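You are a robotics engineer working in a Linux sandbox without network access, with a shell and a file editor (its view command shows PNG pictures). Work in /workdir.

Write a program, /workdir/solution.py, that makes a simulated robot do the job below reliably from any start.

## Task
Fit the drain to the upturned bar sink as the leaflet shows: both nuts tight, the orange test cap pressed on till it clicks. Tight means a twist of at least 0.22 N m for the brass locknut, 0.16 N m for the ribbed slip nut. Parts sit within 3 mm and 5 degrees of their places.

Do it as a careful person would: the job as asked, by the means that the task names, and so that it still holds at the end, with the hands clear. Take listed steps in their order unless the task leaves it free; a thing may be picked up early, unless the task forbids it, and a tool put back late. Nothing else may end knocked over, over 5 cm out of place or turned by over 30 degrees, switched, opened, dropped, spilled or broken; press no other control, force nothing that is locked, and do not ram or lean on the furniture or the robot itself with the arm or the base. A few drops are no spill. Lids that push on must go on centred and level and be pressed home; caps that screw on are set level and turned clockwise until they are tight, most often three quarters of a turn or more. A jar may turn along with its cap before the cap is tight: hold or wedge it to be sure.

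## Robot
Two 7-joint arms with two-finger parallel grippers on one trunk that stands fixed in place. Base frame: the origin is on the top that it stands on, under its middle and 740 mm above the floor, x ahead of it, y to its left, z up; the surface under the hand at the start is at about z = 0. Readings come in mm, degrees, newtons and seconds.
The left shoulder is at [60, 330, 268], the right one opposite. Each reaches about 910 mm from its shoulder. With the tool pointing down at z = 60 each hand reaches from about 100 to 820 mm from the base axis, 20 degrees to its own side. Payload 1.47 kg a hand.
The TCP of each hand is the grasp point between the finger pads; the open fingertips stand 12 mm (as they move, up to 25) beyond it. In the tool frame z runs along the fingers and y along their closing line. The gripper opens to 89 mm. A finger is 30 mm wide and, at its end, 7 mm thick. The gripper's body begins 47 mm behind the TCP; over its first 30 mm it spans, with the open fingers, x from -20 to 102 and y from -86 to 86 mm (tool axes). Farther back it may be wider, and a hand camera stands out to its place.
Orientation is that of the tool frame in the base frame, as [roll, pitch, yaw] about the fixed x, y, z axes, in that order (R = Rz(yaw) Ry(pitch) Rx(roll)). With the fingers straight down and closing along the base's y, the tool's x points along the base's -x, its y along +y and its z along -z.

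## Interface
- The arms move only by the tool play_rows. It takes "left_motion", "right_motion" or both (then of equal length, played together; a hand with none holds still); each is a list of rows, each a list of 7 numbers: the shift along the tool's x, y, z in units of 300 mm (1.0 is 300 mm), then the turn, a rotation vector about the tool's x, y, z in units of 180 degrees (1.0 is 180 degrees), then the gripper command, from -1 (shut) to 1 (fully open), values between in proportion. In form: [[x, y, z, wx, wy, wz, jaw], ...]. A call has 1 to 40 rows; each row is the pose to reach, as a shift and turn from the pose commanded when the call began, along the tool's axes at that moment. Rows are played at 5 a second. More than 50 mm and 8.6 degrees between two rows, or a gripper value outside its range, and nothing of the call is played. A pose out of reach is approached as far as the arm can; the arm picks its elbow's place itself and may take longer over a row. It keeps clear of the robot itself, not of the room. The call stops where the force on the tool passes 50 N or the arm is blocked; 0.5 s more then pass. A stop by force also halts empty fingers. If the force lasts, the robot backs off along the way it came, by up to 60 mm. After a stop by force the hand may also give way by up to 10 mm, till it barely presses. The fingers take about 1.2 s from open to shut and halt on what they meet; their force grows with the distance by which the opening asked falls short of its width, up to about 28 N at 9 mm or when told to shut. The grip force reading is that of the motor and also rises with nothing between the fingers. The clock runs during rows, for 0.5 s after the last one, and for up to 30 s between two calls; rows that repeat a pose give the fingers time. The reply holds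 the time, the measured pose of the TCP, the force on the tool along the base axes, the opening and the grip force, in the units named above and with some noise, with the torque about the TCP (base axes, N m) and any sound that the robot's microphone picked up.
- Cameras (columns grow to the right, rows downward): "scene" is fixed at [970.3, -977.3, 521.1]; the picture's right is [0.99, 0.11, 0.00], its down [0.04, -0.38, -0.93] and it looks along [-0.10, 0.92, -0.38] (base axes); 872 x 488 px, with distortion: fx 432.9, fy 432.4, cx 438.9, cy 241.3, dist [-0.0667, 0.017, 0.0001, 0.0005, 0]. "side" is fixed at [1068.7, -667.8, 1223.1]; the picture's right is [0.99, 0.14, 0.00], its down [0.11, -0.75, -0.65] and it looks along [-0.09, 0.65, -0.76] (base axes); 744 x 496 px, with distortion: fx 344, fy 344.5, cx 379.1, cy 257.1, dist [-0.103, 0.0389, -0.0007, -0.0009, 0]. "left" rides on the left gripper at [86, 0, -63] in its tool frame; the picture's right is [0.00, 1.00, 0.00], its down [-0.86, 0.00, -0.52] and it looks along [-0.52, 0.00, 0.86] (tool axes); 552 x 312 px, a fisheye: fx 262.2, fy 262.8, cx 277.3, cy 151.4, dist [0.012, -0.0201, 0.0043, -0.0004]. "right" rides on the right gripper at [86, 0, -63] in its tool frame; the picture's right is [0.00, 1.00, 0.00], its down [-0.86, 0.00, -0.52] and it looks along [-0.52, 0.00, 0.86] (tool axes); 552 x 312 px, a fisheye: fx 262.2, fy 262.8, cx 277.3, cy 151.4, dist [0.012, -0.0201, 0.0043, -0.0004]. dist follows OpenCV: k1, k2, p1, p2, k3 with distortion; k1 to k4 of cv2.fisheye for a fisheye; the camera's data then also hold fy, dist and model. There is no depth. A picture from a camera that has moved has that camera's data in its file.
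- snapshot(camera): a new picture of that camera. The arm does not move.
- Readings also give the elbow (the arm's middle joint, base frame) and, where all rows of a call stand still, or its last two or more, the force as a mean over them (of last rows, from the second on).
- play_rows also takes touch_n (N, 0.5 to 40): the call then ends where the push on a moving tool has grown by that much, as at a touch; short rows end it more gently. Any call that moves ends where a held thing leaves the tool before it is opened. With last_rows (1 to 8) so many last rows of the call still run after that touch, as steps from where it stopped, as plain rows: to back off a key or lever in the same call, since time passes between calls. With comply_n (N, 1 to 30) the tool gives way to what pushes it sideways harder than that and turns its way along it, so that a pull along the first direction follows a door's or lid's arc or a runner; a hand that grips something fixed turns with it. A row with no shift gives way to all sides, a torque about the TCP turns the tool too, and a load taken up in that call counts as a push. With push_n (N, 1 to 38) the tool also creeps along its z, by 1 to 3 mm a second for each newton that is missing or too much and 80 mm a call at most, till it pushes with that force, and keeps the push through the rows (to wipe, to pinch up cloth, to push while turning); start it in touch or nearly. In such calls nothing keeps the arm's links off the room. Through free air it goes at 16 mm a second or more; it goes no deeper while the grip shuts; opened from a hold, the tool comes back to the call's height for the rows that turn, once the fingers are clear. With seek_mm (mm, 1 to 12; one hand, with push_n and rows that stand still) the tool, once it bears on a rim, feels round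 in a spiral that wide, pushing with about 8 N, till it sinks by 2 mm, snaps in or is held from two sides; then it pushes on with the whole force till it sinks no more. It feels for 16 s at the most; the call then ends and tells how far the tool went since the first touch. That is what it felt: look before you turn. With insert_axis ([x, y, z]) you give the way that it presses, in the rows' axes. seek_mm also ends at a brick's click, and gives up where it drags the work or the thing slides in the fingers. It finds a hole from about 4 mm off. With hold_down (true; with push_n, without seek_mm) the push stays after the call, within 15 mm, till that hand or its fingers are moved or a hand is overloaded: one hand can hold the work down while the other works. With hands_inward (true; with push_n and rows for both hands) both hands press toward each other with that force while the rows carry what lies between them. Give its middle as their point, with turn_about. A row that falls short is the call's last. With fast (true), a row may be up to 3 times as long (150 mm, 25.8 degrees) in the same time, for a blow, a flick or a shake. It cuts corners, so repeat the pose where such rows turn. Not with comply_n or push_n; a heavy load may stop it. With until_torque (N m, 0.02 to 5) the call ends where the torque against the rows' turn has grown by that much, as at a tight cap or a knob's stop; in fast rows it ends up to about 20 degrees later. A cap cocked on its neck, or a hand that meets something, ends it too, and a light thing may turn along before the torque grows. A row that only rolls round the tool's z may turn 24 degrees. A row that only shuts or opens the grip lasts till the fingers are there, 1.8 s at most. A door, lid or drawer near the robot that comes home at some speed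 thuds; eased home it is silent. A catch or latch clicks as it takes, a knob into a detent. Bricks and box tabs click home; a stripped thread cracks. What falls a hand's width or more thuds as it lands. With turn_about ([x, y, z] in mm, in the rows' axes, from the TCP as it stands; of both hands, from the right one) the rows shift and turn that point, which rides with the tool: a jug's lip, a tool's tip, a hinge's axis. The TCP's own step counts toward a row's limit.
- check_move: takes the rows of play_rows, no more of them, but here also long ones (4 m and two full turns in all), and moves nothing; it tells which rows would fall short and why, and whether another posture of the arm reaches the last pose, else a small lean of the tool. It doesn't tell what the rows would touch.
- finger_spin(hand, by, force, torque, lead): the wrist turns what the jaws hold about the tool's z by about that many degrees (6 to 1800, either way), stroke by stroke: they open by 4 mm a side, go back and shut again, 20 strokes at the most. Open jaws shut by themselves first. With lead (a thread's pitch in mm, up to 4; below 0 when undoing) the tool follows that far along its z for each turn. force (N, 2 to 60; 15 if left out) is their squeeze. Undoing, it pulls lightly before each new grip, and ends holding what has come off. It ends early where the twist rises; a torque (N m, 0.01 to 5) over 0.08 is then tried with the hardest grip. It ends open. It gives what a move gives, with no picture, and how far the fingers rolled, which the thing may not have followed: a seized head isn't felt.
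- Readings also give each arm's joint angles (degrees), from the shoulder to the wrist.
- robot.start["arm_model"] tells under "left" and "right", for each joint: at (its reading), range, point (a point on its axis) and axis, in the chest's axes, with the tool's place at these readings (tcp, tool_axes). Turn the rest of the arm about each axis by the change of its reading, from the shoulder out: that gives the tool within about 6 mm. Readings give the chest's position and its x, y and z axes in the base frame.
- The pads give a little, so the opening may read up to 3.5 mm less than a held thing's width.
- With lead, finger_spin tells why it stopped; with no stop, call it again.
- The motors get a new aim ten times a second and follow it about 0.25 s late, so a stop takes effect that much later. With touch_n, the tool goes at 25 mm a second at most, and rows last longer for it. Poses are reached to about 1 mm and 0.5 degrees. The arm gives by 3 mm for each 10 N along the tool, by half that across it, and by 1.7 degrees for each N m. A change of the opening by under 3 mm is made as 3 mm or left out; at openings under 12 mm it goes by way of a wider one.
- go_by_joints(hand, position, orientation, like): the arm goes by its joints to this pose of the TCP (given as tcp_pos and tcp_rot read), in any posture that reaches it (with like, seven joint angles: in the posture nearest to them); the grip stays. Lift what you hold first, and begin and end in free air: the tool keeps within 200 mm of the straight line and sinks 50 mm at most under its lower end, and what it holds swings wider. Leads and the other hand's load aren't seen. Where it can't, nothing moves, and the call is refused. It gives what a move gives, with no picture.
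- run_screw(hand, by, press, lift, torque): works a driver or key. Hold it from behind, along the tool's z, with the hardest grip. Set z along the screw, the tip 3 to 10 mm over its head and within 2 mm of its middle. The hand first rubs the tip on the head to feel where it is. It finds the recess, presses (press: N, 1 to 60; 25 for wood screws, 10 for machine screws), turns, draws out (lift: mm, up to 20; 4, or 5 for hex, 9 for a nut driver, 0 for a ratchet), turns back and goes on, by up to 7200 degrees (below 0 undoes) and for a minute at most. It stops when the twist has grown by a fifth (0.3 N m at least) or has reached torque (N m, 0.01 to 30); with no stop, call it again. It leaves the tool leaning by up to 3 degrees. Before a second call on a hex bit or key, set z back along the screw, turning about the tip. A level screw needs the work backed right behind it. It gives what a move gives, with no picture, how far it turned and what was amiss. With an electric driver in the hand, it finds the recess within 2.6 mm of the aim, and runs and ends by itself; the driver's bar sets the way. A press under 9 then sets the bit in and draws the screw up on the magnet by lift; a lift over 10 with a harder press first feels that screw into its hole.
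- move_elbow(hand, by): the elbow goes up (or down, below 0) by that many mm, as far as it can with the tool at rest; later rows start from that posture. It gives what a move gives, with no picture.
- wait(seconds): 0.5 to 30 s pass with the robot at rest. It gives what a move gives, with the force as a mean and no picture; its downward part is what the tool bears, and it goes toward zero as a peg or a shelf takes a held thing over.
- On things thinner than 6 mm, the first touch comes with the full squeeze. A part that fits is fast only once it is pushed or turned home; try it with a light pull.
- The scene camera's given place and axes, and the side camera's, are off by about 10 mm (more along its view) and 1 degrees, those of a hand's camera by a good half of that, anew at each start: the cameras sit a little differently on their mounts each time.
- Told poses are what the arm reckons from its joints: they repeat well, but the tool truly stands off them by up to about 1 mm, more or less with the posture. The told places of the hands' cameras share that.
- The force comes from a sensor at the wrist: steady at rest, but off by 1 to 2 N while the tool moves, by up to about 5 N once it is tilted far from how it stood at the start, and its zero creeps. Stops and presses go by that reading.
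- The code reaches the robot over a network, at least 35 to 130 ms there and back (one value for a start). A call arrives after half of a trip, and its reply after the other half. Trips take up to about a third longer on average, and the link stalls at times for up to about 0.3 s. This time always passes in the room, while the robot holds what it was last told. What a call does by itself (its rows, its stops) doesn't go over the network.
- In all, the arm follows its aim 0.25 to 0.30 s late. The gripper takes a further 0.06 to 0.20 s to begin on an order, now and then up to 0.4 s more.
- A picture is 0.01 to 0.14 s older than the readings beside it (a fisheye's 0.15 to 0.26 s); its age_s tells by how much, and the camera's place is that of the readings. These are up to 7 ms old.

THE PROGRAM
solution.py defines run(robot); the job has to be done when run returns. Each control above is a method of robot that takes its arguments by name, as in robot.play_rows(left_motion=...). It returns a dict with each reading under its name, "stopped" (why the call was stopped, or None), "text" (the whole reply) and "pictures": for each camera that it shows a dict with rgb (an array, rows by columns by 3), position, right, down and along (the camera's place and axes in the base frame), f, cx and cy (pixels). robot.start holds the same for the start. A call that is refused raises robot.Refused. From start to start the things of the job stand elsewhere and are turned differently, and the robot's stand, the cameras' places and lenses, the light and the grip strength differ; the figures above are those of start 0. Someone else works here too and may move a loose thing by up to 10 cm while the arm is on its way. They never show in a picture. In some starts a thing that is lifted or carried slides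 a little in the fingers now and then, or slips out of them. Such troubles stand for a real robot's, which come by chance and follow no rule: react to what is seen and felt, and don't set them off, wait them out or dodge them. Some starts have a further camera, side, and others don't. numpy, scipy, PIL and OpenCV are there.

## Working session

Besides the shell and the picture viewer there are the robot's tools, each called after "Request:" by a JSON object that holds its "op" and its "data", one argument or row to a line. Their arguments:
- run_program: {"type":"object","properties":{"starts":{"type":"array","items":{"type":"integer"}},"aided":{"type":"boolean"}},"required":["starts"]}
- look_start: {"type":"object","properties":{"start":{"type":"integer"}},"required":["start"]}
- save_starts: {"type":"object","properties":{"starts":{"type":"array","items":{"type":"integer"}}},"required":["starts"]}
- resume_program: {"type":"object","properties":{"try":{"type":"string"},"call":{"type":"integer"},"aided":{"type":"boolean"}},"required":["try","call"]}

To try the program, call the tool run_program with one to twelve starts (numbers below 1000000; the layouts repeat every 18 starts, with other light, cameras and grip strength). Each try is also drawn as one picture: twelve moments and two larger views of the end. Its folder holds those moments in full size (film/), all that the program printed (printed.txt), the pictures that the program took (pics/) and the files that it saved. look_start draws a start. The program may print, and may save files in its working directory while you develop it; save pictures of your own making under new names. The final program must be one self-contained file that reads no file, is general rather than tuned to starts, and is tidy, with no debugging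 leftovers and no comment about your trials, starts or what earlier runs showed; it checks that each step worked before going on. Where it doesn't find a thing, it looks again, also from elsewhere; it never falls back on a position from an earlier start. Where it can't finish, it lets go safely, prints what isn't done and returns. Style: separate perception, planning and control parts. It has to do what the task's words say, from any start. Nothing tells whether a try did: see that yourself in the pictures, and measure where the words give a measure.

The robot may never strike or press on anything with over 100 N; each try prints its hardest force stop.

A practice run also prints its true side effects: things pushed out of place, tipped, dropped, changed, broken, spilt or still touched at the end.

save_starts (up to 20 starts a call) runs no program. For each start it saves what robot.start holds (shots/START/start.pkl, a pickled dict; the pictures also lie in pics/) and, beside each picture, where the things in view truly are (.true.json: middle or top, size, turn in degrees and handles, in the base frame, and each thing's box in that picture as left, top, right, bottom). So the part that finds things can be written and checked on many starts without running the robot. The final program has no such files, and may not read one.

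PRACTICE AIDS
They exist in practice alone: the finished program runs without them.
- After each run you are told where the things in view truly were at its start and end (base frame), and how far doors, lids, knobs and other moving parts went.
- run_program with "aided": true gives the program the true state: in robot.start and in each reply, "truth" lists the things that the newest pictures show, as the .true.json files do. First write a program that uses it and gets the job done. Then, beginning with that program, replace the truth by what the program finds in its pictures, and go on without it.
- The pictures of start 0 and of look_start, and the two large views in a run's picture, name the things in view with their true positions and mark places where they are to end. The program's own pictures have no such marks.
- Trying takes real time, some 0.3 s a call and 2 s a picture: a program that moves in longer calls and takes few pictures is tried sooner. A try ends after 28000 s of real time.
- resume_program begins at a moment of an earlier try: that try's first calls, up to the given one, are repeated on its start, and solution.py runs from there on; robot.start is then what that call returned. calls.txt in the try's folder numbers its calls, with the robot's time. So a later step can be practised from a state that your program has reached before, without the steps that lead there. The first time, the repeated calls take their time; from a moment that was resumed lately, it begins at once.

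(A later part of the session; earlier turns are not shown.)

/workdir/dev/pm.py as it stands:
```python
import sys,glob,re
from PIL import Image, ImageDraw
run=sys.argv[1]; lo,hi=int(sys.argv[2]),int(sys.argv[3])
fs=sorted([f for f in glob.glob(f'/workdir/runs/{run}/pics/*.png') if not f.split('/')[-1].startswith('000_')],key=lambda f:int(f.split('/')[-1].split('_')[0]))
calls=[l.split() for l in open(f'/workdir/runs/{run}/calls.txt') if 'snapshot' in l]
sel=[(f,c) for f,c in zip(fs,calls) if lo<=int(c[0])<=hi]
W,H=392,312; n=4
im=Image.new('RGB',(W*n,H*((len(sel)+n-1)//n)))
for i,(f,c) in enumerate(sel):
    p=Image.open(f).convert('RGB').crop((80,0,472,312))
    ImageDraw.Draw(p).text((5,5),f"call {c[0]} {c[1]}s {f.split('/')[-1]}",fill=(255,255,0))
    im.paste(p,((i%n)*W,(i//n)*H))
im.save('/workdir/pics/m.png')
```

View /workdir/pics/m233a.png

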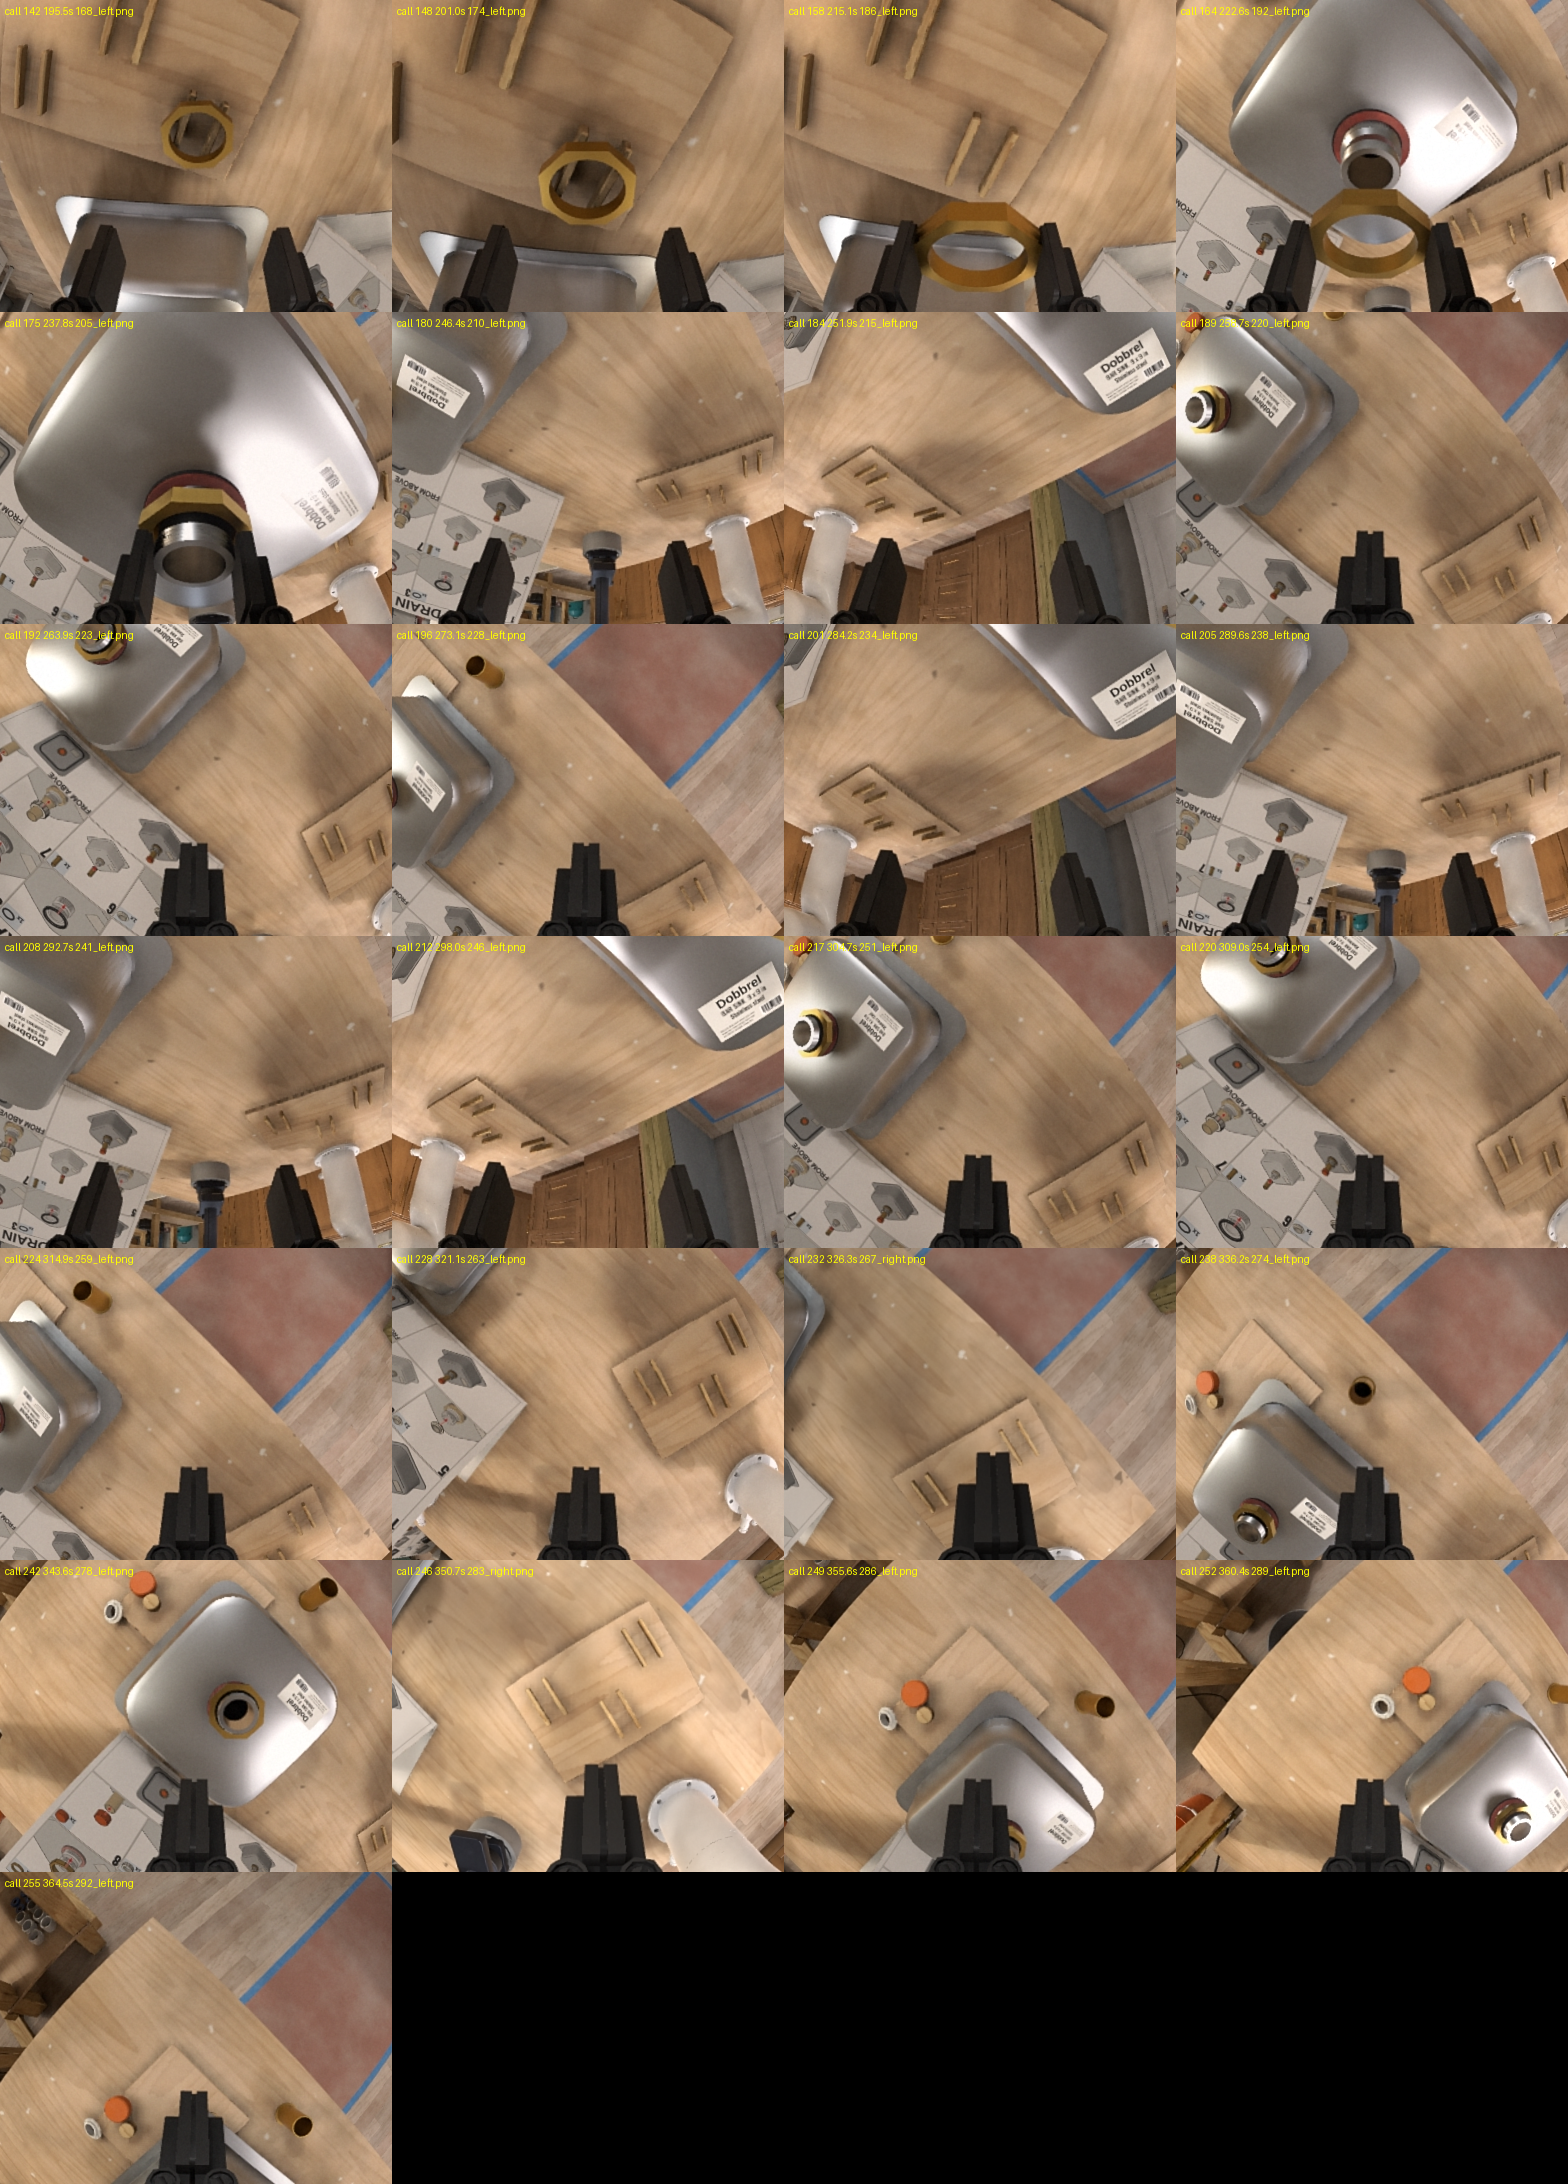

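```bash
cd /workdir; for f in runs/0[6-9]*/printed.txt; do grep -A1 "left the tool" $f | grep -v "left the tool" | grep -v '^--' | sed "s|^|$f |"; done | awk '{$1="";print}' | sort | uniq -c | sort -rn | head -20; grep -n "^GASKET\|^FRICTION\|^LOCKNUT\|^WASHER\|^TAILPIECE\|^SLIP_NUT\|^CAP\|^SPIGOT\|^PRE_OPEN" -A2 src/b_parts.py src/f_grasp.py | cut -c1-170; wc -l runs/090_start230/calls.txt runs/090_start235/calls.txt
```

```text
      5  Setback: the locknut is not in the hand.
      4  Setback: the tailpiece washer is not in the hand.
      2  Setback: the tailpiece is not in the hand.
      2  Setback: the slip nut is not in the hand.
      2  >> Setback: the friction ring is not in the hand.
      2  #353 Setback: the tailpiece washer is not in the hand.
      1  done 7/7, 70 pictures, cpu 124s, wall 1706s
      1  Setback: the test cap is not in the hand.
      1  Setback: the friction ring was not found.
      1  Fitted: tailpiece washer.
      1  #674 Setback: the test cap is no longer where it was.
      1  #616 Setback: the test cap is not in the hand.
      1  #574 Setback: the test cap is not in the hand.
      1  #563 Setback: the fingers did not close on the friction ring.
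      1  #477 Setback: the friction ring is not in the hand.
      1  #474 Setback: the locknut is not in the hand.
      1  #465 Setback: the slip nut is not in the hand.
      1  #459 Setback: the slip nut is not in the hand.
      1  #444 Setback: the slip nut is not in the hand.
      1  #441 Setback: the slip nut is not in the hand.
src/b_parts.py:266:SPIGOT = Shape([(15.15, -43.7), (22.9, -40), (22.9, -24.3), (19.2, -20.3),
src/b_parts.py-267-                (19.2, -11.9), (19.65, -11.9), (19.65, 0), (15.15, 0)])
src/b_parts.py:268:SPIGOT_TOP, BOWL_TOP, BOWL_HALF, RIM_HALF = 140.0, 100.0, 115.0, 135.0
src/b_parts.py-269-
src/b_parts.py:270:GASKET = Part(
src/b_parts.py-271-    "rubber gasket", "black", ring_shape(23.6, 29.8, 4),
src/b_parts.py-272-    width=11, overlap=(6.0, -1.0), release=(139, 152), rest=102, seat=102, offset=24.2, play=1.4)
src/b_parts.py:273:FRICTION_RING = Part(
src/b_parts.py-274-    "friction ring", "red", ring_shape(23.5, 29.8, 2),
src/b_parts.py-275-    width=60, overlap=(7.0, -1.0), release=(111, 124), rest=105, seat=105)
src/b_parts.py:276:LOCKNUT = Part(
src/b_parts.py-277-    "locknut", "brass", ring_shape(23.05, 28.5, 10.8, flats=8),
src/b_parts.py-278-    width=57, overlap=(6.5, 0.0), release=(116, 124), rest=120.5, seat=111.5)
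src/b_parts.py:279:WASHER = Part(
src/b_parts.py-280-    "tailpiece washer", "white",
src/b_parts.py-281-    Shape([(10.8, -6.25), (12.3, -6.25), (13.7, -4.6), (13.7, -1.2), (19, -1.2),
--
src/b_parts.py:284:TAILPIECE = Part(
src/b_parts.py-285-    "tailpiece", "brass",
src/b_parts.py-286-    Shape([(14.5, -37.5), (18.9, -37.5), (18.9, -36.5), (15.75, -36.5), (15.75, 37.5), (14.5, 37.5)]),
--
src/b_parts.py:288:SLIP_NUT = Part(
src/b_parts.py-289-    "slip nut", "white",
src/b_parts.py-290-    Shape([(22.2, -9.1), (23.7, -9.1), (23.7, 8.5), (16.45, 8.5), (16.45, 5.6), (22.2, 5.6)]),
--
src/b_parts.py:292:CAP = Part(
src/b_parts.py-293-    "test cap", "orange",
src/b_parts.py-294-    Shape([(16.5, -9.7), (19.75, -9.7), (19.75, 8.3), (18, 10.3), (0, 10.3), (0, 7.5), (16.5, 7.5)]),
--
src/f_grasp.py:3:PRE_OPEN, PINCH_OPENING = 15.0, 40.0
src/f_grasp.py-4-TAMPS = ((44.0, 117.0), (50.0, 0.0))  # openings, and how low the spigot lets the fingertips go with each
src/f_grasp.py-5-STANDOFFS = (115.0, 50.0)
--
src/f_grasp.py:10:WASHER_LEAN = 17.0  # with more, the fingers meet the spigot before the washer's collar is in it
src/f_grasp.py-11-SLANTS = ((50, 0), (58, 2), (42, 4), (68, 6), (80, 12), (90, 16), (100, 22), (115, 44), (130, 48))  # angle, cost
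src/f_grasp.py-12-CAMERA_PLACE, CAMERA_AXIS = vec(86, 0, -63), unit(vec(-0.52, 0, 0.86))
 1486 runs/090_start230/calls.txt
 1143 runs/090_start235/calls.txt
 2629 total
```

```bash
cd /workdir; awk '{printf "%s:%s:%s ", $1,$2,substr($4,1,2)}' runs/090_start230/calls.txt | tr ' ' '\n' | grep ":sn" | tr '\n' ' '
```

```text
6:7.7:sn 11:13.5:sn 14:17.3:sn 18:22.1:sn 26:30.4:sn 33:38.0:sn 66:99.1:sn 70:103.7:sn 75:108.5:sn 85:119.7:sn 96:137.7:sn 101:142.2:sn 112:158.3:sn 118:166.6:sn 129:178.4:sn 134:185.0:sn 140:190.3:sn 150:203.8:sn 155:209.3:sn 163:224.5:sn 168:232.5:sn 171:235.4:sn 181:249.0:sn 187:255.6:sn 198:270.9:sn 207:283.5:sn 261:386.7:sn 271:403.5:sn 289:428.4:sn 292:432.1:sn 302:446.0:sn 320:475.6:sn 326:486.3:sn 339:506.7:sn 345:513.2:sn 355:527.4:sn 374:552.3:sn 385:565.3:sn 392:577.0:sn 402:591.6:sn 406:600.4:sn 412:611.3:sn 418:618.6:sn 425:631.1:sn 430:638.1:sn 441:652.4:sn 448:666.3:sn 452:670.5:sn 459:682.3:sn 466:692.2:sn 477:707.1:sn 506:743.2:sn 568:820.1:sn 578:835.2:sn 589:855.0:sn 594:861.0:sn 597:864.5:sn 601:871.0:sn 607:880.5:sn 611:887.8:sn 620:900.5:sn 625:909.2:sn 631:915.5:sn 641:931.0:sn 648:949.4:sn 662:973.5:sn 675:991.7:sn 684:1005.5:sn 713:1043.1:sn 775:1123.5:sn 837:1202.7:sn 847:1218.0:sn 854:1228.8:sn 864:1245.8:sn 874:1260.1:sn 877:1263.2:sn 881:1270.1:sn 887:1281.3:sn 891:1289.9:sn 898:1302.7:sn 901:1309.9:sn 904:1316.9:sn 910:1328.4:sn 917:1339.5:sn 922:1346.5:sn 930:1360.2:sn 935:1366.1:sn 941:1375.4:sn 944:1381.4:sn 947:1387.0:sn 953:1399.0:sn 957:1406.7:sn 961:1413.9:sn 965:1422.2:sn 975:1439.6:sn 978:1445.9:sn 981:1453.6:sn 987:1465.4:sn 998:1482.9:sn 1002:1487.9:sn 1006:1495.5:sn 1009:1501.5:sn 1012:1508.9:sn 1019:1523.7:sn 1023:1531.4:sn 1027:1539.2:sn 1031:1546.2:sn 1041:1564.7:sn 1044:1571.0:sn 1047:1578.7:sn 1053:1590.6:sn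 1064:1608.1:sn 1069:1614.9:sn 1074:1623.2:sn 1077:1628.9:sn 1080:1635.1:sn 1086:1649.1:sn 1090:1657.5:sn 1094:1664.6:sn 1100:1673.9:sn 1108:1686.9:sn 1112:1692.7:sn 1121:1704.9:sn 1126:1710.9:sn 1130:1715.9:sn 1133:1721.9:sn 1139:1734.4:sn 1144:1747.1:sn 1151:1758.3:sn 1159:1769.9:sn 1168:1786.0:sn 1174:1797.9:sn 1179:1808.9:sn 1183:1819.4:sn 1186:1825.8:sn 1191:1836.0:sn 1195:1844.0:sn 1199:1850.2:sn 1205:1861.6:sn 1209:1868.1:sn 1215:1879.8:sn 1226:1897.7:sn 1231:1904.1:sn 1236:1911.6:sn 1239:1918.1:sn 1242:1924.0:sn 1248:1938.3:sn 1252:1945.7:sn 1256:1952.4:sn 1261:1959.4:sn 1272:1979.3:sn 1276:1988.4:sn 1280:1996.7:sn 1285:2007.0:sn 1296:2023.5:sn 1301:2030.4:sn 1309:2041.3:sn 1314:2047.9:sn 1320:2055.9:sn 1325:2068.4:sn 1331:2078.6:sn 1339:2089.8:sn 1348:2106.3:sn 1354:2119.3:sn 1359:2129.6:sn 1362:2135.9:sn 1367:2147.0:sn 1371:2155.6:sn 1375:2163.4:sn 1379:2170.9:sn 1385:2182.8:sn 1388:2189.6:sn 1394:2201.6:sn 1405:2220.1:sn 1410:2226.7:sn 1414:2233.4:sn 1417:2240.2:sn 1420:2246.9:sn 1426:2262.4:sn 1430:2270.5:sn 1434:2277.7:sn 1438:2286.1:sn 1449:2308.3:sn 1453:2318.2:sn 1457:2327.0:sn 1462:2338.6:sn 1478:2365.7:sn 1483:2372.2:sn 
```

```bash
cd /workdir; python dev/pm.py 090_start230 400 690; cp pics/m.png pics/m230a.png; python dev/pm.py 090_start230 700 960; cp pics/m.png pics/m230b.png
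```

```text
(no output)
```

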